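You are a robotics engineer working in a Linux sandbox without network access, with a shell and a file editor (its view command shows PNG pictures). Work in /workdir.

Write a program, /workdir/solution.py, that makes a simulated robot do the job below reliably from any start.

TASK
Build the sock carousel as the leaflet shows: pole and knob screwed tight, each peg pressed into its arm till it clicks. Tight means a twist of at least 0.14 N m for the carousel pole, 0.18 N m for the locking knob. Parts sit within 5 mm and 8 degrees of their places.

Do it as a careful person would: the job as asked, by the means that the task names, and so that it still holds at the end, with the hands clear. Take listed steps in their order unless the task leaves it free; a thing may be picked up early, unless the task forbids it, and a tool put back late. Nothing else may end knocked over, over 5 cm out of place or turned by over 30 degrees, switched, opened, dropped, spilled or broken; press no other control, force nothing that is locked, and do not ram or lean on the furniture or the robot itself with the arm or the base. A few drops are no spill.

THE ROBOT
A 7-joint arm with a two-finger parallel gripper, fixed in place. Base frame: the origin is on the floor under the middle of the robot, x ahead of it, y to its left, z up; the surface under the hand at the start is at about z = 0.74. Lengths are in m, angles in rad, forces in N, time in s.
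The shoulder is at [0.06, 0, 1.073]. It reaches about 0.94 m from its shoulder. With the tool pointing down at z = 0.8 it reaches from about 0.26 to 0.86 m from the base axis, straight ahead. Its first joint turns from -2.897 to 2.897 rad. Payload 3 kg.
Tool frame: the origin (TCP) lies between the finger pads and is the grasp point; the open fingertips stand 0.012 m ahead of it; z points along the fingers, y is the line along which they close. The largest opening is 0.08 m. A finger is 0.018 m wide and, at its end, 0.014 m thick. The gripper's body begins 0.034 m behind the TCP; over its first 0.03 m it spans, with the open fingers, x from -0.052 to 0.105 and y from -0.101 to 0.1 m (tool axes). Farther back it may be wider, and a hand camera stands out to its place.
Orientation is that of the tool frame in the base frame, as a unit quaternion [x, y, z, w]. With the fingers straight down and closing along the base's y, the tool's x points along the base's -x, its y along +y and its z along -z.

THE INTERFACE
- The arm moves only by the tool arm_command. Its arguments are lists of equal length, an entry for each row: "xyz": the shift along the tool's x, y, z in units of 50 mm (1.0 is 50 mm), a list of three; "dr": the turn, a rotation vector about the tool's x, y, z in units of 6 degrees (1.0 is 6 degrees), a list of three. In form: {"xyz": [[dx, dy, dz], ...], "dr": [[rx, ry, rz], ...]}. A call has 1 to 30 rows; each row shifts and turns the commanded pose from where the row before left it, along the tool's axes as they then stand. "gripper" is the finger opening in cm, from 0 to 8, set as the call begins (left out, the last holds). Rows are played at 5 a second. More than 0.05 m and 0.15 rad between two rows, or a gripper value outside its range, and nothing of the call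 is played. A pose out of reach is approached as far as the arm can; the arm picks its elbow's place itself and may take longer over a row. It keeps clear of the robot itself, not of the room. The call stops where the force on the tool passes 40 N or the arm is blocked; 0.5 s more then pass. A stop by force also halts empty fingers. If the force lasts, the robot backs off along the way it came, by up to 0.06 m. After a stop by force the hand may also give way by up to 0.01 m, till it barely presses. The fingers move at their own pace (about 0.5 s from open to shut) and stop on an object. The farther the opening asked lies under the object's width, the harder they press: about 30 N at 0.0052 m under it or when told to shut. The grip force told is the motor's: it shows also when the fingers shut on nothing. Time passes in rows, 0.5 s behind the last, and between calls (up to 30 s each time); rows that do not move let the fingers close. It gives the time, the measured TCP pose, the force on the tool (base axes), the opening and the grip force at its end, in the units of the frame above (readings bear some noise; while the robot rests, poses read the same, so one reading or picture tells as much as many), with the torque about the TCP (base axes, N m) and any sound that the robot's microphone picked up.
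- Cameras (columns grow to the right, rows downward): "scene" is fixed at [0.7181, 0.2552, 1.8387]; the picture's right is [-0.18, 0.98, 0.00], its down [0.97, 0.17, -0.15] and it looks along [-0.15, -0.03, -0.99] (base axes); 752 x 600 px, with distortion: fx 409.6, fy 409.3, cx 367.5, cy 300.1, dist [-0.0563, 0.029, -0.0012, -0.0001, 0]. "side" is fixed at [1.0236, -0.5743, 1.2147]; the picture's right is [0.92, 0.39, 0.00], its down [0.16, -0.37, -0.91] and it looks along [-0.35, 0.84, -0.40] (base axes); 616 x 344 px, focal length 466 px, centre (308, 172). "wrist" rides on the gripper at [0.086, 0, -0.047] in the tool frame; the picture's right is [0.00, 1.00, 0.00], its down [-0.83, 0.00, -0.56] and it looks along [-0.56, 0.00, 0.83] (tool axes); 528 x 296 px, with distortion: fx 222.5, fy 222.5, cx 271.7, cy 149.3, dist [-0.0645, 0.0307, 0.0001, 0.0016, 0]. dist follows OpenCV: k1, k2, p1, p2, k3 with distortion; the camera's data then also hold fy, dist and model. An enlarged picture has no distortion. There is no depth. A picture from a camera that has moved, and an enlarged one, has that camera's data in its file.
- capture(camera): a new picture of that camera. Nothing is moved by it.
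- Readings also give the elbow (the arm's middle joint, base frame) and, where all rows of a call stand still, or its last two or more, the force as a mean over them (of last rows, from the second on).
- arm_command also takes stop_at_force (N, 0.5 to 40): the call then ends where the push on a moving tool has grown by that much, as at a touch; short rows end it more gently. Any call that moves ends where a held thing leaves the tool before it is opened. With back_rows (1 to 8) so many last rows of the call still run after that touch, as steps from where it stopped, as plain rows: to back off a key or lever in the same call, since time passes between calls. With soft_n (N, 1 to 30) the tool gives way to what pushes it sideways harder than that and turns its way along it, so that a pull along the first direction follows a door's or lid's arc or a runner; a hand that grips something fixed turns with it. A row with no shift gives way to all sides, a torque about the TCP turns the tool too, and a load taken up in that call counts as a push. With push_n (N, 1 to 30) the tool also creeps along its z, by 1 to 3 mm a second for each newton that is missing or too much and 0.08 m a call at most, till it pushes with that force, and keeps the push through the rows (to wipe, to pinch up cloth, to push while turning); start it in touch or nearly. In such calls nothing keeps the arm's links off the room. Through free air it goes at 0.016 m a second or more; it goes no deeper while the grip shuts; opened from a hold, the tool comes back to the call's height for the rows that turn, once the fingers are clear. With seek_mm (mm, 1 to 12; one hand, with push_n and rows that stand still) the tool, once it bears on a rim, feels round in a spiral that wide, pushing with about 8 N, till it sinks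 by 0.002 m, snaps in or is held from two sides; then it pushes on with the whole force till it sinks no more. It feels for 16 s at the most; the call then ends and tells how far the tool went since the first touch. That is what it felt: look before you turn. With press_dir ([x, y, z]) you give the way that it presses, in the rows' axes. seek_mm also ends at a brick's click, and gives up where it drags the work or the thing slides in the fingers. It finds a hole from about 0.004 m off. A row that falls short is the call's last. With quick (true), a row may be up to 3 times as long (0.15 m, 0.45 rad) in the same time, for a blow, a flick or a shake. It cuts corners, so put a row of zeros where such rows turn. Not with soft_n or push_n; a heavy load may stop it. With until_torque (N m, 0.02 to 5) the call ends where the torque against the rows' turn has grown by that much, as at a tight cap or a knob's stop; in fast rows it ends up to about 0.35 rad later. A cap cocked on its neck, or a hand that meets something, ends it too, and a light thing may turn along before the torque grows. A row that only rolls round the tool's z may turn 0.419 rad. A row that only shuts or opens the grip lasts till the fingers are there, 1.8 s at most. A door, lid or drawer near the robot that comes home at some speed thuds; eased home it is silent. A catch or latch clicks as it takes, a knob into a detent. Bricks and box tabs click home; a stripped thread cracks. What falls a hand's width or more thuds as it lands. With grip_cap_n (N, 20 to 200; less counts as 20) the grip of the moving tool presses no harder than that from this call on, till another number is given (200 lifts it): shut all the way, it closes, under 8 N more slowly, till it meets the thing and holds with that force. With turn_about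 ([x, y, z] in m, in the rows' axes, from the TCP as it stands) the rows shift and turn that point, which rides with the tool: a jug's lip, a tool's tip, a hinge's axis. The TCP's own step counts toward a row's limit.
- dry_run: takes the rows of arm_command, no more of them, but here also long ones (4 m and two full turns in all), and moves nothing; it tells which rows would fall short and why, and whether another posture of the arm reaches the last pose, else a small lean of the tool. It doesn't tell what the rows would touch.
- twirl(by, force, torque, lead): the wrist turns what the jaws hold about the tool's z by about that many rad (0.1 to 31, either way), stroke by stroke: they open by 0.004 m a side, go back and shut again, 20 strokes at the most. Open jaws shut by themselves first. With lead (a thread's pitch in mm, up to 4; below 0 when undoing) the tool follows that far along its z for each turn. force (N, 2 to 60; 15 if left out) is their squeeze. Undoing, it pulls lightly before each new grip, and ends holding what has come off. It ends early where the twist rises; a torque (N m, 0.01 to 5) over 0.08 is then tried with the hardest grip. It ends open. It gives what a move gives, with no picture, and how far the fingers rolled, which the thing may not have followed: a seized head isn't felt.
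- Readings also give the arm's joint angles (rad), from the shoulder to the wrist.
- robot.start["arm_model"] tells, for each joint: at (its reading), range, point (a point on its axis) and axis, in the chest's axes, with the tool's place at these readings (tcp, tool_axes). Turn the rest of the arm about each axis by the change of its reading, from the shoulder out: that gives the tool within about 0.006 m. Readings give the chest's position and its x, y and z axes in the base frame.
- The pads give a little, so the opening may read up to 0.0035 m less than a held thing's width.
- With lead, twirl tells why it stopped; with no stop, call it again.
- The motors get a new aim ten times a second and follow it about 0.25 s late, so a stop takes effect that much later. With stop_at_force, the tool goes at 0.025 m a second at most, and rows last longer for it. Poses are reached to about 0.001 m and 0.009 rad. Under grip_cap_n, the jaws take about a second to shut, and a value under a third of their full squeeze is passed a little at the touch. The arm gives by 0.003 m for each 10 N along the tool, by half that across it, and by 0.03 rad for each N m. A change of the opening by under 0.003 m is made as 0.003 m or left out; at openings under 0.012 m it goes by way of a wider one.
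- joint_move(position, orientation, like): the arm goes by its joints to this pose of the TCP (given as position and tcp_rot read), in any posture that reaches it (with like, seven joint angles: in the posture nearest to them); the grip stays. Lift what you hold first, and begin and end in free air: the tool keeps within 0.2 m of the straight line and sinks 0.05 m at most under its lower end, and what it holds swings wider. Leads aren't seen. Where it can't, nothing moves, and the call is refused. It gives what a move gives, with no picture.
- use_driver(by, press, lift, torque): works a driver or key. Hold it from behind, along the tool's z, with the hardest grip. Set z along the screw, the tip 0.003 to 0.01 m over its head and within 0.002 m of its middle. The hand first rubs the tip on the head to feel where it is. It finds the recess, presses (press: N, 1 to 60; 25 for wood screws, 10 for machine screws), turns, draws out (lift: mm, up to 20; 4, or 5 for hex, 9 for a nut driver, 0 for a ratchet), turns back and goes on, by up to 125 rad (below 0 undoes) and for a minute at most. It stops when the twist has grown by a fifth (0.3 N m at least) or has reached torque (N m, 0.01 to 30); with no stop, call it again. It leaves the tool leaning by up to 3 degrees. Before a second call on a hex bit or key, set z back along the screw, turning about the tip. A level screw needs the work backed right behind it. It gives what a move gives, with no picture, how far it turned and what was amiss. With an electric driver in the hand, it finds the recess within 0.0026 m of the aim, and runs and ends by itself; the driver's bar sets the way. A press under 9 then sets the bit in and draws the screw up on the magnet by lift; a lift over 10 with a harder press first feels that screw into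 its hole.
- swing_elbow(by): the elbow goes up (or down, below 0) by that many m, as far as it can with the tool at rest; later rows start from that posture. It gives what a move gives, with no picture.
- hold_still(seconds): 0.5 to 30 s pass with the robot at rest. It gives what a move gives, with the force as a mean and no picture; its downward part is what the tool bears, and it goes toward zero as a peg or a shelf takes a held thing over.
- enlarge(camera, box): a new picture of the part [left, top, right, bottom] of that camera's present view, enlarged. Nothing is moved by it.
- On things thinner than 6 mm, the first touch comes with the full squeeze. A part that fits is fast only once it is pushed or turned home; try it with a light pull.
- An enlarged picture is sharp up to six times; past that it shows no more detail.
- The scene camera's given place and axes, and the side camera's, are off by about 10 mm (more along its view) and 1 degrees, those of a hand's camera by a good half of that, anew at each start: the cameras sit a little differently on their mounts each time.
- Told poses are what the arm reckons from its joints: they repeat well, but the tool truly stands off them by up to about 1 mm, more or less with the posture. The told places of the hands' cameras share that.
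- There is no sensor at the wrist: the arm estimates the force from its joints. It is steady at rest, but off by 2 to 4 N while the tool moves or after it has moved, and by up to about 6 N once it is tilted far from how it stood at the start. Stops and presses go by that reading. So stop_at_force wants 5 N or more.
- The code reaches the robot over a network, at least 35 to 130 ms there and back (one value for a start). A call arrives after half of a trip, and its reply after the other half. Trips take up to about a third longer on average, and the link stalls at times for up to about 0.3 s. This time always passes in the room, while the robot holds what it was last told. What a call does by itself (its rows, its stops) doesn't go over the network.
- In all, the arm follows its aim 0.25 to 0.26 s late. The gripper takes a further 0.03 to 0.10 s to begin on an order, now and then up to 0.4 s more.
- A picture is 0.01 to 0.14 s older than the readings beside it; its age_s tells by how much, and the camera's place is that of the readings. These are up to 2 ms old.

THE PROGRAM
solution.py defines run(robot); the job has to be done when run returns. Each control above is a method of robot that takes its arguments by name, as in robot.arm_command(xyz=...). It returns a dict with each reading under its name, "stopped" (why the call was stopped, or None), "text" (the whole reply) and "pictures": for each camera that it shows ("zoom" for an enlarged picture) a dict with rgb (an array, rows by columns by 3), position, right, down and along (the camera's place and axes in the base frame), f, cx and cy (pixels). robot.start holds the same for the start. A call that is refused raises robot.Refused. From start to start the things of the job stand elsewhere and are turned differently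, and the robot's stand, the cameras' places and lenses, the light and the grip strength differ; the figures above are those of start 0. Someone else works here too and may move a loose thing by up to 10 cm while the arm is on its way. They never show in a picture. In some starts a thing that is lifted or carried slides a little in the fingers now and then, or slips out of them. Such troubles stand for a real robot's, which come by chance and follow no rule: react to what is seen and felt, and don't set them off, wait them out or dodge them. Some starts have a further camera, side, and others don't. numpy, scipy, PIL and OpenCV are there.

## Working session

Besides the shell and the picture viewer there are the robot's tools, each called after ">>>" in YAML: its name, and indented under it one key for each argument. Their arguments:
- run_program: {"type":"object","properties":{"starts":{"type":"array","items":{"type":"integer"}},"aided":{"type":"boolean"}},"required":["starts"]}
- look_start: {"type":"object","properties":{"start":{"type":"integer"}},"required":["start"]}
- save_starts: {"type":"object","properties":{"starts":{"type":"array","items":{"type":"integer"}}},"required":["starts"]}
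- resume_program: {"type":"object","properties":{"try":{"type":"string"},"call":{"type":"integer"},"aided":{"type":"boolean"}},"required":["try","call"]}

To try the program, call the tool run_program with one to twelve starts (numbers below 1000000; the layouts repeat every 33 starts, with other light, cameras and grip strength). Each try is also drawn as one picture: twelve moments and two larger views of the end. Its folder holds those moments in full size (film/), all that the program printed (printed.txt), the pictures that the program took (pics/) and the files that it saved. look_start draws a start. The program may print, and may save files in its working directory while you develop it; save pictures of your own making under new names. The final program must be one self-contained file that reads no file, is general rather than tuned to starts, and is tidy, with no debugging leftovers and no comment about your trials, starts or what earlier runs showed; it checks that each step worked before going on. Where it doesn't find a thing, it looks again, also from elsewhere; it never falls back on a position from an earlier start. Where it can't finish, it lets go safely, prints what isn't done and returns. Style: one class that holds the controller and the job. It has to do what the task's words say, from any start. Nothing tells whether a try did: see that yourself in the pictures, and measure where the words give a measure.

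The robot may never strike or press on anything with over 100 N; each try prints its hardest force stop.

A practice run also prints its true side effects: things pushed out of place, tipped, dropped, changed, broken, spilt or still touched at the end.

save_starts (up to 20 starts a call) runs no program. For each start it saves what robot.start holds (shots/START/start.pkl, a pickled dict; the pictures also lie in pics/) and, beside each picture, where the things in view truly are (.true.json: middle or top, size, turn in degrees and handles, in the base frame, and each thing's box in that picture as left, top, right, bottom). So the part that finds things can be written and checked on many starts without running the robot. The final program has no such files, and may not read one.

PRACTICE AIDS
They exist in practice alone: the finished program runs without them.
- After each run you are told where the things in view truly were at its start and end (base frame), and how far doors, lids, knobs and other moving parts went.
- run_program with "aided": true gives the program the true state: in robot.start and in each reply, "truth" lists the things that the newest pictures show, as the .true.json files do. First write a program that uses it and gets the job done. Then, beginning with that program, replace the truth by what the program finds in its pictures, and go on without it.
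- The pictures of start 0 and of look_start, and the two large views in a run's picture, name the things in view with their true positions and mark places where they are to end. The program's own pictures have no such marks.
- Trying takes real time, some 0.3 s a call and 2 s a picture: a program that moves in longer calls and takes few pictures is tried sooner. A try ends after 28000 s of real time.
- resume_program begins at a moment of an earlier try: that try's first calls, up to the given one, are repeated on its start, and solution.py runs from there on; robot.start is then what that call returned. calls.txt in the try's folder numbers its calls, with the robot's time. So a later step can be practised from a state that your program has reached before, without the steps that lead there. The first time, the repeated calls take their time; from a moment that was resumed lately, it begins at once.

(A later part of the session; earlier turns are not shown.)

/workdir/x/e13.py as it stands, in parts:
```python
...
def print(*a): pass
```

>>> run_program:
  starts: [114,115,116,117,118,132,133,134,135,136]

```text
start 114: the program ran to its end; ended at 1178 s after 482 calls; force stops 0; side effects: none; picture: runs/049_start114/film.png
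truly, at the start (base frame, m): weighted carousel foot middle [0.605, 0.447, 0.761], turned 180.0 degrees; slotted hub middle [0.831, 0.305, 0.764], turned 141.0 degrees; carousel arm middle [0.294, 0.485, 0.755], turned -33.0 degrees; carousel arm middle [0.324, 0.532, 0.755], turned -33.0 degrees; carousel arm middle [0.355, 0.579, 0.755], turned -33.0 degrees; carousel arm middle [0.385, 0.626, 0.755], turned -33.0 degrees; carousel arm middle [0.416, 0.673, 0.755], turned -33.0 degrees; carousel pole middle [0.88, 0.236, 0.759], turned 6.0 degrees; locking knob middle [0.829, 0.143, 0.76], turned -167.0 degrees; swivel peg middle [0.675, 0.196, 0.777], turned -36.0 degrees; swivel peg middle [0.715, 0.167, 0.777], turned -36.0 degrees; swivel peg middle [0.851, 0.046, 0.757], turned -36.0 degrees; swivel peg middle [0.9, 0.18, 0.752], turned 59.0 degrees; swivel peg middle [0.801, 0.071, 0.757], turned 54.0 degrees; green peg tray middle [0.817, 0.223, 0.767], turned -36.0 degrees
truly, at the end (base frame, m): weighted carousel foot middle [0.603, 0.447, 0.761], turned -179.0 degrees; slotted hub middle [0.603, 0.447, 0.91], turned 6.0 degrees; carousel arm middle [0.533, 0.49, 0.904], turned 148.0 degrees; carousel arm middle [0.685, 0.456, 0.904], turned 7.0 degrees; carousel arm middle [0.543, 0.392, 0.904], turned -137.0 degrees; carousel arm middle [0.637, 0.372, 0.904], turned -66.0 degrees; carousel arm middle [0.62, 0.528, 0.904], turned 79.0 degrees; carousel pole middle [0.603, 0.447, 0.856], turned -45.0 degrees; locking knob middle [0.603, 0.447, 0.933], turned -137.0 degrees; swivel peg middle [0.63, 0.581, 0.885], turned -135.0 degrees; swivel peg middle [0.739, 0.463, 0.885], turned 40.0 degrees; swivel peg middle [0.486, 0.518, 0.885], turned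 -143.0 degrees; swivel peg middle [0.659, 0.323, 0.885], turned -35.0 degrees; swivel peg middle [0.503, 0.355, 0.885], turned -38.0 degrees
The carousel is built.
t 1177 cpu 219 MB 281 0

start 115: the program ran to its end; ended at 1188 s after 445 calls; force stops 0; side effects: none; picture: runs/049_start115/film.png
truly, at the start (base frame, m): weighted carousel foot middle [0.45, 0.385, 0.761], turned 40.0 degrees; slotted hub middle [0.736, 0.283, 0.764], turned 16.0 degrees; carousel arm middle [0.104, 0.447, 0.755], turned -45.0 degrees; carousel arm middle [0.143, 0.487, 0.755], turned -45.0 degrees; carousel arm middle [0.183, 0.526, 0.755], turned -45.0 degrees; carousel arm middle [0.223, 0.566, 0.755], turned -45.0 degrees; carousel arm middle [0.262, 0.605, 0.755], turned -45.0 degrees; carousel pole middle [0.806, 0.201, 0.83], turned -44.0 degrees; locking knob middle [0.705, 0.187, 0.76], turned -147.0 degrees; swivel peg middle [0.542, 0.17, 0.777], turned -44.0 degrees; swivel peg middle [0.578, 0.136, 0.777], turned -44.0 degrees; swivel peg middle [0.789, 0.119, 0.759], turned 48.0 degrees; swivel peg middle [0.789, 0.066, 0.749], turned -30.0 degrees; swivel peg middle [0.672, 0.079, 0.752], turned 81.0 degrees; green arm tray middle [0.183, 0.526, 0.746], turned -45.0 degrees
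truly, at the end (base frame, m): weighted carousel foot middle [0.45, 0.384, 0.761], turned 35.0 degrees; slotted hub middle [0.45, 0.384, 0.91], turned 82.0 degrees; carousel arm middle [0.488, 0.311, 0.904], turned -62.0 degrees; carousel arm middle [0.377, 0.421, 0.904], turned 153.0 degrees; carousel arm middle [0.393, 0.326, 0.904], turned -134.0 degrees; carousel arm middle [0.531, 0.398, 0.904], turned 10.0 degrees; carousel arm middle [0.463, 0.466, 0.904], turned 81.0 degrees; carousel pole middle [0.45, 0.384, 0.856], turned 58.0 degrees; locking knob middle [0.45, 0.384, 0.933], turned -4.0 degrees; swivel peg middle [0.471, 0.519, 0.885], turned 144.0 degrees; swivel peg middle [0.585, 0.407, 0.885], turned -53.0 degrees; swivel peg middle [0.328, 0.446, 0.885], turned 74.0 degrees; swivel peg middle [0.513, 0.263, 0.885], turned -157.0 degrees; swivel peg middle [0.355, 0.286, 0.885], turned -18.0 degrees
The carousel is built.
t 1188 cpu 349 MB 282 0

start 116: the program ran to its end; ended at 1056 s after 467 calls; force stops 0; side effects: none; picture: runs/049_start116/film.png
truly, at the start (base frame, m): weighted carousel foot middle [0.472, 0.352, 0.761], turned -48.0 degrees; slotted hub middle [0.744, 0.26, 0.764], turned -30.0 degrees; carousel arm middle [0.206, 0.389, 0.755], turned -27.0 degrees; carousel arm middle [0.231, 0.439, 0.755], turned -27.0 degrees; carousel arm middle [0.256, 0.489, 0.755], turned -27.0 degrees; carousel arm middle [0.281, 0.539, 0.755], turned -27.0 degrees; carousel arm middle [0.306, 0.589, 0.755], turned -27.0 degrees; carousel pole middle [0.836, 0.193, 0.759], turned 110.0 degrees; locking knob middle [0.805, 0.132, 0.76], turned -12.0 degrees; swivel peg middle [0.605, 0.121, 0.777], turned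 -30.0 degrees; swivel peg middle [0.648, 0.096, 0.777], turned -30.0 degrees; swivel peg middle [0.721, 0.153, 0.752], turned 71.0 degrees; swivel peg middle [0.843, 0.063, 0.749], turned -19.0 degrees; swivel peg middle [0.778, 0.02, 0.777], turned -30.0 degrees; green arm tray middle [0.256, 0.489, 0.746], turned -27.0 degrees
truly, at the end (base frame, m): weighted carousel foot middle [0.472, 0.351, 0.761], turned -50.0 degrees; slotted hub middle [0.472, 0.351, 0.91], turned -70.0 degrees; carousel arm middle [0.408, 0.3, 0.904], turned -141.0 degrees; carousel arm middle [0.494, 0.43, 0.904], turned 75.0 degrees; carousel arm middle [0.502, 0.274, 0.904], turned -69.0 degrees; carousel arm middle [0.554, 0.355, 0.904], turned 3.0 degrees; carousel arm middle [0.403, 0.396, 0.904], turned 147.0 degrees; carousel pole middle [0.472, 0.351, 0.856], turned -2.0 degrees; locking knob middle [0.472, 0.351, 0.933], turned 43.0 degrees; swivel peg middle [0.508, 0.483, 0.885], turned 176.0 degrees; swivel peg middle [0.522, 0.224, 0.885], turned -50.0 degrees; swivel peg middle [0.357, 0.425, 0.885], turned 48.0 degrees; swivel peg middle [0.366, 0.266, 0.885], turned -116.0 degrees; swivel peg middle [0.609, 0.358, 0.885], turned 24.0 degrees
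The carousel is built.
t 1056 cpu 172 MB 284 1 insert@432: the arm is not seen in the fingers

start 117: the program ran to its end; ended at 1257 s after 469 calls; force stops 0; side effects: none; picture: runs/049_start117/film.png
truly, at the start (base frame, m): weighted carousel foot middle [0.576, 0.136, 0.761], turned 119.0 degrees; slotted hub middle [0.752, 0.024, 0.764], turned -139.0 degrees; carousel arm middle [0.308, 0.236, 0.755], turned -55.0 degrees; carousel arm middle [0.354, 0.268, 0.755], turned -55.0 degrees; carousel arm middle [0.4, 0.3, 0.755], turned -55.0 degrees; carousel arm middle [0.445, 0.333, 0.755], turned -55.0 degrees; carousel arm middle [0.491, 0.365, 0.755], turned -55.0 degrees; carousel pole middle [0.853, -0.104, 0.76], turned -70.0 degrees; locking knob middle [0.755, -0.148, 0.76], turned 137.0 degrees; swivel peg middle [0.602, -0.102, 0.777], turned -47.0 degrees; swivel peg middle [0.637, -0.139, 0.777], turned -47.0 degrees; swivel peg middle [0.654, -0.201, 0.757], turned 44.0 degrees; swivel peg middle [0.931, -0.172, 0.749], turned 159.0 degrees; swivel peg middle [0.773, -0.082, 0.752], turned 164.0 degrees; green arm tray middle [0.4, 0.3, 0.746], turned -55.0 degrees
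truly, at the end (base frame, m): weighted carousel foot middle [0.576, 0.135, 0.761], turned 116.0 degrees; slotted hub middle [0.576, 0.135, 0.91], turned -88.0 degrees; carousel arm middle [0.499, 0.107, 0.904], turned -160.0 degrees; carousel arm middle [0.622, 0.203, 0.904], turned 56.0 degrees; carousel arm middle [0.655, 0.113, 0.904], turned -16.0 degrees; carousel arm middle [0.578, 0.053, 0.904], turned -88.0 degrees; carousel arm middle [0.525, 0.2, 0.904], turned 129.0 degrees; carousel pole middle [0.576, 0.135, 0.856], turned -42.0 degrees; locking knob middle [0.576, 0.135, 0.933], turned -102.0 degrees; swivel peg middle [0.707, 0.098, 0.885], turned -28.0 degrees; swivel peg middle [0.653, 0.248, 0.885], turned 172.0 degrees; swivel peg middle [0.448, 0.088, 0.885], turned -68.0 degrees; swivel peg middle [0.58, -0.001, 0.885], turned 121.0 degrees; swivel peg middle [0.491, 0.242, 0.885], turned -34.0 degrees
The carousel is built.
t 1256 cpu 423 MB 294 1 pick@117: the pole is not in the fingers

start 118: the program ran to its end; ended at 990 s after 433 calls; force stops 0; side effects: none; picture: runs/049_start118/film.png
truly, at the start (base frame, m): weighted carousel foot middle [0.511, 0.243, 0.761], turned 66.0 degrees; slotted hub middle [0.759, 0.134, 0.764], turned -13.0 degrees; carousel arm middle [0.212, 0.365, 0.755], turned -39.0 degrees; carousel arm middle [0.247, 0.409, 0.755], turned -39.0 degrees; carousel arm middle [0.282, 0.453, 0.755], turned -39.0 degrees; carousel arm middle [0.317, 0.496, 0.755], turned -39.0 degrees; carousel arm middle [0.352, 0.54, 0.755], turned -39.0 degrees; carousel pole middle [0.833, -0.023, 0.759], turned 107.0 degrees; locking knob middle [0.771, 0.001, 0.76], turned -81.0 degrees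; swivel peg middle [0.608, 0.052, 0.777], turned -58.0 degrees; swivel peg middle [0.634, 0.009, 0.777], turned -58.0 degrees; swivel peg middle [0.839, 0.027, 0.752], turned -118.0 degrees; swivel peg middle [0.714, -0.067, 0.752], turned 179.0 degrees; swivel peg middle [0.699, -0.144, 0.759], turned 17.0 degrees; green arm tray middle [0.282, 0.453, 0.746], turned -39.0 degrees
truly, at the end (base frame, m): weighted carousel foot middle [0.512, 0.243, 0.761], turned 63.0 degrees; slotted hub middle [0.512, 0.243, 0.91], turned -2.0 degrees; carousel arm middle [0.447, 0.293, 0.904], turned 142.0 degrees; carousel arm middle [0.443, 0.198, 0.904], turned -147.0 degrees; carousel arm middle [0.594, 0.24, 0.904], turned -2.0 degrees; carousel arm middle [0.536, 0.164, 0.904], turned -72.0 degrees; carousel arm middle [0.539, 0.32, 0.904], turned 71.0 degrees; carousel pole middle [0.512, 0.243, 0.856], turned 58.0 degrees; locking knob middle [0.512, 0.243, 0.933], turned -66.0 degrees; swivel peg middle [0.557, 0.372, 0.885], turned 14.0 degrees; swivel peg middle [0.648, 0.237, 0.885], turned 134.0 degrees; swivel peg middle [0.398, 0.168, 0.885], turned -52.0 degrees; swivel peg middle [0.404, 0.326, 0.885], turned 75.0 degrees; swivel peg middle [0.553, 0.112, 0.885], turned 8.0 degrees
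The carousel is built.
t 990 cpu 117 MB 276 0

start 132: the program ran to its end; ended at 1573 s after 552 calls; force stops 0; side effects: none; picture: runs/049_start132/film.png
truly, at the start (base frame, m): weighted carousel foot middle [0.609, 0.243, 0.761], turned -83.0 degrees; slotted hub middle [0.846, 0.159, 0.764], turned 114.0 degrees; carousel arm middle [0.318, 0.336, 0.755], turned -30.0 degrees; carousel arm middle [0.346, 0.384, 0.755], turned -30.0 degrees; carousel arm middle [0.374, 0.433, 0.755], turned -30.0 degrees; carousel arm middle [0.403, 0.481, 0.755], turned -30.0 degrees; carousel arm middle [0.431, 0.529, 0.755], turned -30.0 degrees; carousel pole middle [0.923, 0.125, 0.759], turned -148.0 degrees; locking knob middle [0.859, 0.041, 0.76], turned -36.0 degrees; swivel peg middle [0.717, 0.033, 0.777], turned -36.0 degrees; swivel peg middle [0.758, 0.003, 0.777], turned -36.0 degrees; swivel peg middle [0.916, 0.002, 0.752], turned -105.0 degrees; swivel peg middle [0.865, -0.028, 0.752], turned 61.0 degrees; swivel peg middle [0.947, 0.05, 0.752], turned -22.0 degrees; green arm tray middle [0.374, 0.433, 0.746], turned -30.0 degrees
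truly, at the end (base frame, m): weighted carousel foot middle [0.609, 0.243, 0.761], turned -84.0 degrees; slotted hub middle [0.609, 0.243, 0.91], turned 135.0 degrees; carousel arm middle [0.62, 0.161, 0.904], turned -82.0 degrees; carousel arm middle [0.535, 0.206, 0.904], turned -153.0 degrees; carousel arm middle [0.55, 0.301, 0.904], turned 136.0 degrees; carousel arm middle [0.69, 0.23, 0.904], turned -9.0 degrees; carousel arm middle [0.646, 0.316, 0.904], turned 63.0 degrees; carousel pole middle [0.609, 0.243, 0.856], turned -30.0 degrees; locking knob middle [0.609, 0.243, 0.933], turned 64.0 degrees; swivel peg middle [0.671, 0.365, 0.885], turned 113.0 degrees; swivel peg middle [0.744, 0.222, 0.885], turned -25.0 degrees; swivel peg middle [0.511, 0.338, 0.885], turned 79.0 degrees; swivel peg middle [0.487, 0.181, 0.885], turned -59.0 degrees; swivel peg middle [0.628, 0.108, 0.885], turned -27.0 degrees; green peg tray middle [0.858, 0.061, 0.767], turned -35.0 degrees
The carousel is built.
t 1573 cpu 711 MB 303 2 pick@534: the arm is not in the fingers; pick@675: the arm is not in the fingers

start 133: the program ran to its end; ended at 1435 s after 519 calls; force stops 0; side effects: none; picture: runs/049_start133/film.png
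truly, at the start (base frame, m): weighted carousel foot middle [0.304, 0.587, 0.761], turned 112.0 degrees; slotted hub middle [0.569, 0.587, 0.764], turned -36.0 degrees; carousel arm middle [0.002, 0.473, 0.755], turned -14.0 degrees; carousel arm middle [0.016, 0.528, 0.755], turned -14.0 degrees; carousel arm middle [0.03, 0.582, 0.755], turned -14.0 degrees; carousel arm middle [0.044, 0.636, 0.755], turned -14.0 degrees; carousel arm middle [0.057, 0.69, 0.755], turned -14.0 degrees; carousel pole middle [0.663, 0.561, 0.759], turned -149.0 degrees; locking knob middle [0.629, 0.499, 0.76], turned -17.0 degrees; swivel peg middle [0.498, 0.446, 0.777], turned -17.0 degrees; swivel peg middle [0.546, 0.431, 0.777], turned -17.0 degrees; swivel peg middle [0.703, 0.482, 0.752], turned 169.0 degrees; swivel peg middle [0.594, 0.453, 0.753], turned 96.0 degrees; swivel peg middle [0.604, 0.4, 0.753], turned 45.0 degrees; green arm tray middle [0.03, 0.582, 0.746], turned -14.0 degrees
truly, at the end (base frame, m): weighted carousel foot middle [0.28, 0.532, 0.761], turned 112.0 degrees; slotted hub middle [0.279, 0.532, 0.91], turned 31.0 degrees; carousel arm middle [0.197, 0.539, 0.904], turned 175.0 degrees; carousel arm middle [0.248, 0.456, 0.904], turned -112.0 degrees; carousel arm middle [0.35, 0.574, 0.904], turned 31.0 degrees; carousel arm middle [0.342, 0.478, 0.904], turned -41.0 degrees; carousel arm middle [0.26, 0.612, 0.904], turned 104.0 degrees; carousel pole middle [0.28, 0.532, 0.856], turned 30.0 degrees; locking knob middle [0.28, 0.532, 0.933], turned 161.0 degrees; swivel peg middle [0.247, 0.665, 0.885], turned -92.0 degrees; swivel peg middle [0.397, 0.602, 0.885], turned 166.0 degrees; swivel peg middle [0.383, 0.443, 0.885], turned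 71.0 degrees; swivel peg middle [0.143, 0.543, 0.885], turned 85.0 degrees; swivel peg middle [0.227, 0.406, 0.885], turned 174.0 degrees
The carousel is built.
t 1434 cpu 400 MB 285 1 calibrate@25: the views of the foot do not agree

start 134: the program ran to its end; ended at 1298 s after 495 calls; force stops 0; side effects: none; picture: runs/049_start134/film.png
truly, at the start (base frame, m): weighted carousel foot middle [0.344, 0.492, 0.761], turned -91.0 degrees; slotted hub middle [0.526, 0.572, 0.76], turned -24.0 degrees; carousel arm middle [0.053, 0.414, 0.755], turned -3.0 degrees; carousel arm middle [0.056, 0.47, 0.755], turned -3.0 degrees; carousel arm middle [0.059, 0.525, 0.755], turned -3.0 degrees; carousel arm middle [0.062, 0.581, 0.755], turned -3.0 degrees; carousel arm middle [0.064, 0.637, 0.755], turned -3.0 degrees; carousel pole middle [0.733, 0.461, 0.759], turned 150.0 degrees; locking knob middle [0.779, 0.391, 0.76], turned -101.0 degrees; swivel peg middle [0.573, 0.322, 0.777], turned -9.0 degrees; swivel peg middle [0.622, 0.314, 0.777], turned -9.0 degrees; swivel peg middle [0.708, 0.413, 0.752], turned 24.0 degrees; swivel peg middle [0.752, 0.338, 0.752], turned 2.0 degrees; swivel peg middle [0.702, 0.352, 0.752], turned 34.0 degrees; green arm tray middle [0.059, 0.525, 0.746], turned -3.0 degrees
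truly, at the end (base frame, m): weighted carousel foot middle [0.344, 0.492, 0.761], turned -94.0 degrees; slotted hub middle [0.345, 0.492, 0.91], turned 99.0 degrees; carousel arm middle [0.263, 0.505, 0.904], turned 172.0 degrees; carousel arm middle [0.403, 0.435, 0.904], turned -45.0 degrees; carousel arm middle [0.331, 0.574, 0.904], turned 100.0 degrees; carousel arm middle [0.418, 0.53, 0.904], turned 27.0 degrees; carousel arm middle [0.308, 0.419, 0.904], turned -116.0 degrees; carousel pole middle [0.344, 0.492, 0.856], turned 8.0 degrees; locking knob middle [0.344, 0.492, 0.933], turned 100.0 degrees; swivel peg middle [0.466, 0.555, 0.885], turned 112.0 degrees; swivel peg middle [0.322, 0.627, 0.885], turned -26.0 degrees; swivel peg middle [0.442, 0.396, 0.885], turned -5.0 degrees; swivel peg middle [0.284, 0.37, 0.885], turned 48.0 degrees; swivel peg middle [0.209, 0.512, 0.885], turned 90.0 degrees
The carousel is built.
t 1298 cpu 397 MB 299 3 pick@484: the arm is not in the fingers; pick@892: the peg is not in the fingers; travel@1180: the peg is not in the fingers

start 135: the program ran to its end; ended at 1009 s after 447 calls; force stops 0; side effects: none; picture: runs/049_start135/film.png
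truly, at the start (base frame, m): weighted carousel foot middle [0.442, 0.372, 0.761], turned 133.0 degrees; slotted hub middle [0.669, 0.248, 0.764], turned -50.0 degrees; carousel arm middle [0.212, 0.47, 0.755], turned -33.0 degrees; carousel arm middle [0.242, 0.516, 0.755], turned -33.0 degrees; carousel arm middle [0.273, 0.563, 0.755], turned -33.0 degrees; carousel arm middle [0.304, 0.61, 0.755], turned -33.0 degrees; carousel arm middle [0.334, 0.657, 0.755], turned -33.0 degrees; carousel pole middle [0.743, 0.141, 0.759], turned 96.0 degrees; locking knob middle [0.631, 0.138, 0.76], turned -50.0 degrees; swivel peg middle [0.491, 0.164, 0.777], turned -50.0 degrees; swivel peg middle [0.524, 0.125, 0.777], turned -50.0 degrees; swivel peg middle [0.685, 0.178, 0.752], turned 118.0 degrees; swivel peg middle [0.63, 0.063, 0.752], turned 122.0 degrees; swivel peg middle [0.665, 0.056, 0.753], turned 154.0 degrees; green peg tray middle [0.636, 0.155, 0.767], turned -50.0 degrees
truly, at the end (base frame, m): weighted carousel foot middle [0.44, 0.374, 0.761], turned 126.0 degrees; slotted hub middle [0.441, 0.374, 0.91], turned -68.0 degrees; carousel arm middle [0.378, 0.321, 0.904], turned -139.0 degrees; carousel arm middle [0.371, 0.419, 0.904], turned 148.0 degrees; carousel arm middle [0.523, 0.381, 0.904], turned 5.0 degrees; carousel arm middle [0.46, 0.454, 0.904], turned 77.0 degrees; carousel arm middle [0.471, 0.298, 0.904], turned -68.0 degrees; carousel pole middle [0.44, 0.374, 0.856], turned 24.0 degrees; locking knob middle [0.44, 0.374, 0.933], turned -86.0 degrees; swivel peg middle [0.577, 0.386, 0.885], turned -169.0 degrees; swivel peg middle [0.472, 0.507, 0.885], turned 15.0 degrees; swivel peg middle [0.492, 0.248, 0.885], turned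 14.0 degrees; swivel peg middle [0.336, 0.286, 0.885], turned -72.0 degrees; swivel peg middle [0.325, 0.448, 0.885], turned -55.0 degrees
The carousel is built.
t 1008 cpu 141 MB 278 0

start 136: the program ran to its end; ended at 1422 s after 491 calls; force stops 0; side effects: none; picture: runs/049_start136/film.png
truly, at the start (base frame, m): weighted carousel foot middle [0.479, 0.314, 0.761], turned -95.0 degrees; slotted hub middle [0.684, 0.193, 0.764], turned 63.0 degrees; carousel arm middle [0.146, 0.358, 0.755], turned -40.0 degrees; carousel arm middle [0.182, 0.401, 0.755], turned -40.0 degrees; carousel arm middle [0.218, 0.443, 0.755], turned -40.0 degrees; carousel arm middle [0.254, 0.486, 0.755], turned -40.0 degrees; carousel arm middle [0.29, 0.529, 0.755], turned -40.0 degrees; carousel pole middle [0.745, 0.12, 0.759], turned 38.0 degrees; locking knob middle [0.655, 0.078, 0.76], turned -113.0 degrees; swivel peg middle [0.524, 0.094, 0.777], turned -33.0 degrees; swivel peg middle [0.566, 0.066, 0.777], turned -33.0 degrees; swivel peg middle [0.731, -0.016, 0.76], turned -128.0 degrees; swivel peg middle [0.687, 0.004, 0.752], turned -72.0 degrees; swivel peg middle [0.757, 0.025, 0.759], turned -138.0 degrees; green arm tray middle [0.218, 0.444, 0.746], turned -40.0 degrees
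truly, at the end (base frame, m): weighted carousel foot middle [0.479, 0.314, 0.761], turned -96.0 degrees; slotted hub middle [0.479, 0.314, 0.91], turned 78.0 degrees; carousel arm middle [0.513, 0.24, 0.904], turned -65.0 degrees; carousel arm middle [0.407, 0.355, 0.904], turned 151.0 degrees; carousel arm middle [0.419, 0.258, 0.904], turned -137.0 degrees; carousel arm middle [0.561, 0.324, 0.904], turned 7.0 degrees; carousel arm middle [0.495, 0.395, 0.904], turned 79.0 degrees; carousel pole middle [0.479, 0.314, 0.856], turned 31.0 degrees; locking knob middle [0.479, 0.314, 0.933], turned 18.0 degrees; swivel peg middle [0.505, 0.448, 0.885], turned 134.0 degrees; swivel peg middle [0.615, 0.33, 0.885], turned -146.0 degrees; swivel peg middle [0.36, 0.381, 0.885], turned 51.0 degrees; swivel peg middle [0.379, 0.221, 0.885], turned -21.0 degrees; swivel peg middle [0.536, 0.19, 0.885], turned -27.0 degrees
The carousel is built.
t 1422 cpu 513 MB 298 2 pick@1173: the peg is not in the fingers; pick@1350: the peg is not in the fingers
```

```bash
cd /workdir && for r in runs/049_*; do echo $r $(grep "^  snug" $r/debug.txt | tr '\n' ' ') $(grep -c -i click $r/debug.txt) $(grep -i -o "crack\w*\|thud\w*" $r/debug.txt | sort | uniq -c | tr '\n' ' '); done; cat src/50_robot.py
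```

```text
runs/049_start114 snug -2.4 0
runs/049_start115 snug -2.6 0
runs/049_start116 snug -2.1 0
runs/049_start117 snug -4.3 0
runs/049_start118 snug -3.0 0
runs/049_start132 snug -0.2 0 1 thud
runs/049_start133 snug -3.3 0
runs/049_start134 snug -2.0 0 1 thud
runs/049_start135 snug -7.0 0
runs/049_start136 snug -0.1 0


# ---------------------------------------------------------------- the job

FIXTURES = ('peg tray', 'arm tray', 'foot', 'leaflet')
PART_COUNTS = {'pole': 1, 'hub': 1, 'arm': 5, 'knob': 1, 'peg': 5}
SEARCH_ORDER = ('hub', 'knob', 'peg', 'arm', 'pole')
THREAD_PITCH, THREAD_TURNS = 1.25, {'pole': 4, 'knob': 6}
LEAST_GAP = 0.5 * MM
HUB_YAW = 44 * DEG  # from straight away from the robot to a slot
# How each part goes on: onto what, where it is let go in that thing's axes, how far it goes in before that,
# the point of it that goes in first, and in how many turns about its axis it may stand.
JOINS = {kind: Record(base=base, seat=np.array(seat) * MM, depth=depth * MM, nose=np.array(nose) * MM, spins=spins)
         for kind, base, seat, depth, nose, spins in (
             ('pole', 'foot', (0, 0, 35), 7, (0, 0, 0), 24), ('hub', 'pole', (0, 0, 121.3), 50.7, (0, 0, 0), 5),
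             ('arm', 'hub', (0, 0, 5), 22, (20, 0, 0), 1), ('knob', 'hub', (0, 0, 33.5), 17.2, (0, 0, 0), 24),
             ('peg', 'arm', (RING_RADIUS / MM, 0, -22), 32, (0, 0, 0), 24))}


class CarouselBuilder:
    """Drives the robot through the leaflet's steps. A step that goes wrong raises RuntimeError and is tried again."""

    def __init__(self, robot):
        self.robot = robot
        self.things = []
        self.sockets = []
        self.held = None
        self.clicks = 0
        self.searches = 0
        self.failures = 0
        self.early_tries = 5
        self.tray_home = None
        self.tight_bearing = None
        self.last_seen = None
        self.fallen = set()
        self.camera_error = np.eye(4)
        self.note(robot.start)
        self.aim = self.tool
        self.wide = make_view(robot.start['pictures']['wrist'])
        self.mount = inverse(self.tool) @ self.wide.told

    # ------------------------------------------------------------ what is known

    def note(self, reply):
        self.reply = reply
        self.tool = pose(reply['position'], Rotation.from_quat(reply['tcp_rot']).as_matrix())
        self.joints = np.array(reply['joint angles'])
        self.clicks += any('snap' in line or 'click' in line for line in reply['text'].splitlines() if 'heard' in line)
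        if self.held:
            self.held.pose = self.tool @ self.held.in_hand
        return reply

    def known(self, kind, attached=None):
        return [thing for thing in self.things if thing.kind == kind and attached in (None, thing.attached)]

    def others(self, *things):
        return [other for other in self.things if not any(other is thing for thing in things)]

    def carousel(self):
        return [thing for thing in self.things if thing.attached]

    def forget(self, thing):
        self.things = self.others(thing)
        self.last_seen = self.middle(thing)
        self.fallen.add(thing.kind)

    @staticmethod
    def middle(thing):
        return apply(thing.pose, SHAPES[thing.kind].cloud.mean(0))

    def whim(self, count):
        """Random costs that grow with each failure in a row, so that a step is tried in another way."""
        return 0.3 * min(self.failures, 6) * np.random.default_rng(self.failures).random(count)

    def ground(self, points):
        """The height of the table, a tray's floor or the foot under points; infinite out of the workspace."""
        distance = np.linalg.norm(points[:, :2], axis=1)
        height = np.where((distance > 0.22) & (distance < 1.25), TABLE, np.inf)
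        for tray in self.known('arm tray') + self.known('peg tray'):
            inside = np.abs(apply(inverse(tray.pose), points)[:, :2]) < SHAPES[tray.kind].corners.max(0)[:2]
            height[inside.all(1)] = TRAY_FLOOR
        for foot in self.known('foot'):
            distance = np.linalg.norm(points[:, :2] - foot.pose[:2, 3], axis=1)
            height = np.where(distance < 0.08, TABLE + np.interp(distance, (0.02, 0.08), (0.02, 0.012)), height)
        return height

    def obstacles(self, things=None, around=None):
        """The things' surface points as a search tree; given a point, only those that matter near it."""
        points = np.vstack([np.zeros((1, 3))] + [apply(thing.pose, SHAPES[thing.kind].cloud)
                                                 for thing in (self.things if things is None else things) if thing is not self.held])
        if around is not None:
            points = points[(np.linalg.norm(points - around, axis=1) < 0.28) | (points[:, 2] > TABLE + 0.1) | (points[:, 2] == 0)]
        return cKDTree(points)

    @staticmethod
    def room(tool, opening, obstacles, joints=None, cap=5 * MM):
        """The least gap, up to cap, between the hand (and, given the joints, the arm) and the obstacles."""
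        gap = hand_distance((obstacles.data - tool[:3, 3]) @ tool[:3, :3], opening, cap)
        if joints is not None:
            balls = apply(pose(*link_frames(joints)[4]), FOREARM[:, :3])
            swayed = balls + SWAY[:, None, None] * heading(bearing(balls[0]) + np.pi / 2)
            gap = min(gap, (np.minimum(obstacles.query(swayed)[0], balls[:, 2] - TABLE - 0.025) - FOREARM[:, 3]).min())
        return gap

    def load(self):
        """Points of the held part in the tool's axes."""
        return apply(self.held.in_hand, SHAPES[self.held.kind].cloud[::8]) if self.held else np.zeros((1, 3))

    def leeway(self, tool, obstacles, joints):
        """The least gap, up to 3 cm, between the robot with its load and the obstacles."""
        return min(self.room(tool, self.reply['opening'], obstacles, joints, 0.03), obstacles.query(apply(tool, self.load()))[0].min())

    def above_ground(self, tools, points):
        """For each tool pose, the height over the ground of the lowest of the points that ride with it."""
        placed = points @ tools[:, :3, :3].transpose(0, 2, 1) + tools[:, None, :3, 3]
        ground = np.minimum(self.ground(placed.reshape(-1, 3)), TABLE + 0.02).reshape(placed.shape[:2])
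        return (placed[..., 2] - ground).min(1)

    # ------------------------------------------------------------ moving

    def command(self, shifts=((0, 0, 0),), turns=((0, 0, 0),), **options):
        reply = self.robot.arm_command(xyz=(np.array(shifts) / 0.05).tolist(), dr=(np.array(turns) / (6 * DEG)).tolist(), **options)
        self.note(reply)
        if reply['stopped'] or 'push_n' in options:
            self.aim = self.tool
        if self.held and reply['opening'] < 2.5 * MM:
            lost, self.held = self.held, None
            self.forget(lost)
            raise RuntimeError(f'the {lost.kind} is not in the fingers')
        return reply

    def follow(self, path, step=0.045, swing=0.14, **options):
        """Plays straight moves through the poses. Returns whether the last was reached without a stop."""
        shifts, turns, start = [], [], self.aim
        for goal in path:
            shift, spin = goal[:3, 3] - start[:3, 3], turn_between(start, goal)
            count = int(max(np.linalg.norm(shift) / step, np.linalg.norm(spin) / swing)) + 1
            shifts += [shift @ start[:3, :3] @ turn(spin * k / count) / count for k in range(count)]
            turns += [spin / count] * count
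            start = goal
        self.aim = start
        for k in range(0, len(shifts), 30):
            if self.command(shifts[k:k + 30], turns[k:k + 30], **options)['stopped']:
                return False
        if np.linalg.norm(self.tool[:3, 3] - start[:3, 3]) > 8 * MM or np.linalg.norm(turn_between(self.tool, start)) > 3 * DEG:
            self.aim = self.tool
            return False
        return True

    def move(self, *path, **options):
        if not self.follow(path, **options):
            raise RuntimeError('the hand was stopped on its way')

    def trim(self):
        """In free air, corrects the aim by half its gap to the measured pose; the other half is taken for friction."""
        self.aim = nudged(self.aim, 0.5 * np.append(apply(inverse(self.aim), self.tool[:3, 3]), turn_between(self.aim, self.tool)))

    def settle(self, goal, tolerance=0.35 * MM):
        """Moves to goal through free air and takes out what the arm's friction leaves of the way."""
        for _ in range(4):
            self.move(goal)
            self.trim()
            if np.linalg.norm(goal[:2, 3] - self.tool[:2, 3]) < tolerance:
                break

    def grip(self, opening):
        if abs(min(opening, 0.08) - self.reply['opening']) > MM:
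            self.command(gripper=100 * min(opening, 0.08))

    def route(self, goal, height):
        """A way to goal that crosses over at no less than height, as tool poses with their postures."""
        ends = [shifted(T, max(0, height - T[2, 3]) * Z) for T in (self.aim, goal)]
        (last,), (cost,) = best_postures(ends[1])
        if np.isinf(cost):
            return None
        options = postures(ends[0][None], 200)[0]
        first = options[np.nan_to_num(((options - self.joints) ** 2).sum(1), nan=99).argmin()]
        if np.isnan(first).any():  # the arm is too stretched to rise
            first, ends[0] = self.joints, self.aim
        count = int(np.abs(last - first).max() / 0.06) + 2
        sweep = np.linspace(first, last, count)
        way = [(pose(p, R), q) for p, R, q in zip(*link_frames(sweep)[-1], sweep)]
        rises = [[(shifted(T, lift * Z), None) for lift in np.arange(0, (end - T)[2, 3], 0.02)] for T, end in zip((self.aim, goal), ends)]
        return rises[0] + way + rises[1][::-1] + [(goal, None)]

    def travel(self, goal):
        """Goes to goal by the lowest way that keeps the hand, the arm and what is held clear of everything."""
        self.raise_elbow()
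        obstacles, riding, best = self.obstacles(), np.vstack([self.load(), hand_corners(self.reply['opening'])]), None
        for height in TABLE + np.array([0, 0.12, 0.18, 0.24, 0.3, 0.36, 0.44]):
            way = self.route(goal, height)
            if way is None:
                continue
            tools = np.array([T for T, _ in way])
            gaps = np.minimum([self.leeway(T, obstacles, q) for T, q in way], self.above_ground(tools, riding) / 1.5)
            across = np.array([q is not None for _, q in way])
            away = np.linalg.norm(tools[:, None, :3, 3] - tools[[0, -1], :3, 3], axis=2)
            wanted = np.minimum(np.where(across, 0.025, 0.004), (gaps[[0, -1]] - 1.5 * MM + 0.3 * away).min(1))
            lack = (wanted - gaps).max()
            if best is None or lack < best[0]:
                best = lack, tools, across
            if lack <= 0:
                break
        if best is None or best[0] > 15 * MM:
            self.back_off(obstacles)
            raise RuntimeError('there is no free way for the hand')
        _, tools, across = best
        crossing = tools[across]
        if self.follow([crossing[0], *self.thinned(crossing), goal]):
            return self.trim()
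        if self.reply['stopped'] and 'force' in self.reply['stopped']:
            raise RuntimeError('the hand met something')
        self.follow([shifted(self.aim, max(0, TABLE + 0.4 - self.aim[2, 3]) * Z)])
        self.jump(shifted(goal, max(0, TABLE + 0.38 - goal[2, 3]) * Z))
        self.move(goal)

    def back_off(self, obstacles):
        """Takes the hand a short way in the direction that leaves it the most room."""
        ways = [0.05 * unit(heading(angle) + rise * Z) for angle in np.arange(0, 360, 30) * DEG for rise in (0, 1)]
        paths = [[shifted(self.aim, part * way) for part in (0.15, 0.3, 0.5, 0.75, 1)] for way in ways]
        paths = [path for path in paths if np.isfinite(best_postures(path[-1])[1][0])]
        gaps = np.array([[self.leeway(T, obstacles, None) for T in path] for path in paths])
        if paths:
            self.follow(paths[(3 * gaps.min(1) + gaps.mean(1)).argmax()][-1:], step=0.01, stop_at_force=9)

    @staticmethod
    def thinned(path):
        """As few of the poses as keep each step within about one row."""
        kept = [path[0]]
        for here, after in zip(path[1:-1], path[2:]):
            if np.linalg.norm(after[:3, 3] - kept[-1][:3, 3]) > 0.044 or np.linalg.norm(turn_between(kept[-1], after)) > 0.135:
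                kept.append(here)
        return kept[1:] + [path[-1]]

    def jump(self, goal):
        joints, cost = best_postures(goal)
        if np.isinf(cost[0]):
            raise RuntimeError('that pose is out of reach')
        self.note(self.robot.joint_move(position=goal[:3, 3].tolist(), like=joints[0].tolist(),
                                        orientation=Rotation.from_matrix(goal[:3, :3]).as_quat().tolist()))
        self.aim = goal

    def raise_elbow(self):
        """Brings the elbow back up where turning the wrist has swung it out."""
        if abs(self.joints[2] - best_postures(self.aim)[0][0, 2]) > 0.7:
            self.note(self.robot.swing_elbow(by=0.3))
            self.aim = self.tool
```

```bash
cd /workdir && cat src/*.py > solution.py && python3 -m pyflakes solution.py 2>&1 | head; grep -n "open(\|pickle\|truth\|dbg\|print(" solution.py; wc solution.py; OMP_NUM_THREADS=1 python3 -c "import solution; print('ok')"; cp solution.py /tmp/final_v1.py; md5sum solution.py
```

```text
python3.13: No module named pyflakes
2076:            print('The carousel is built.')
2078:            print(f'The carousel is not finished, for {error}. Still to be fitted: {", ".join(self.missing())}.')
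2094:            print(f'The place is not tidied, for {error}.')
  2099  14384 116578 solution.py
ok
a7576bc5ab2fc5ea958b82352b2bbcaf  solution.py
```

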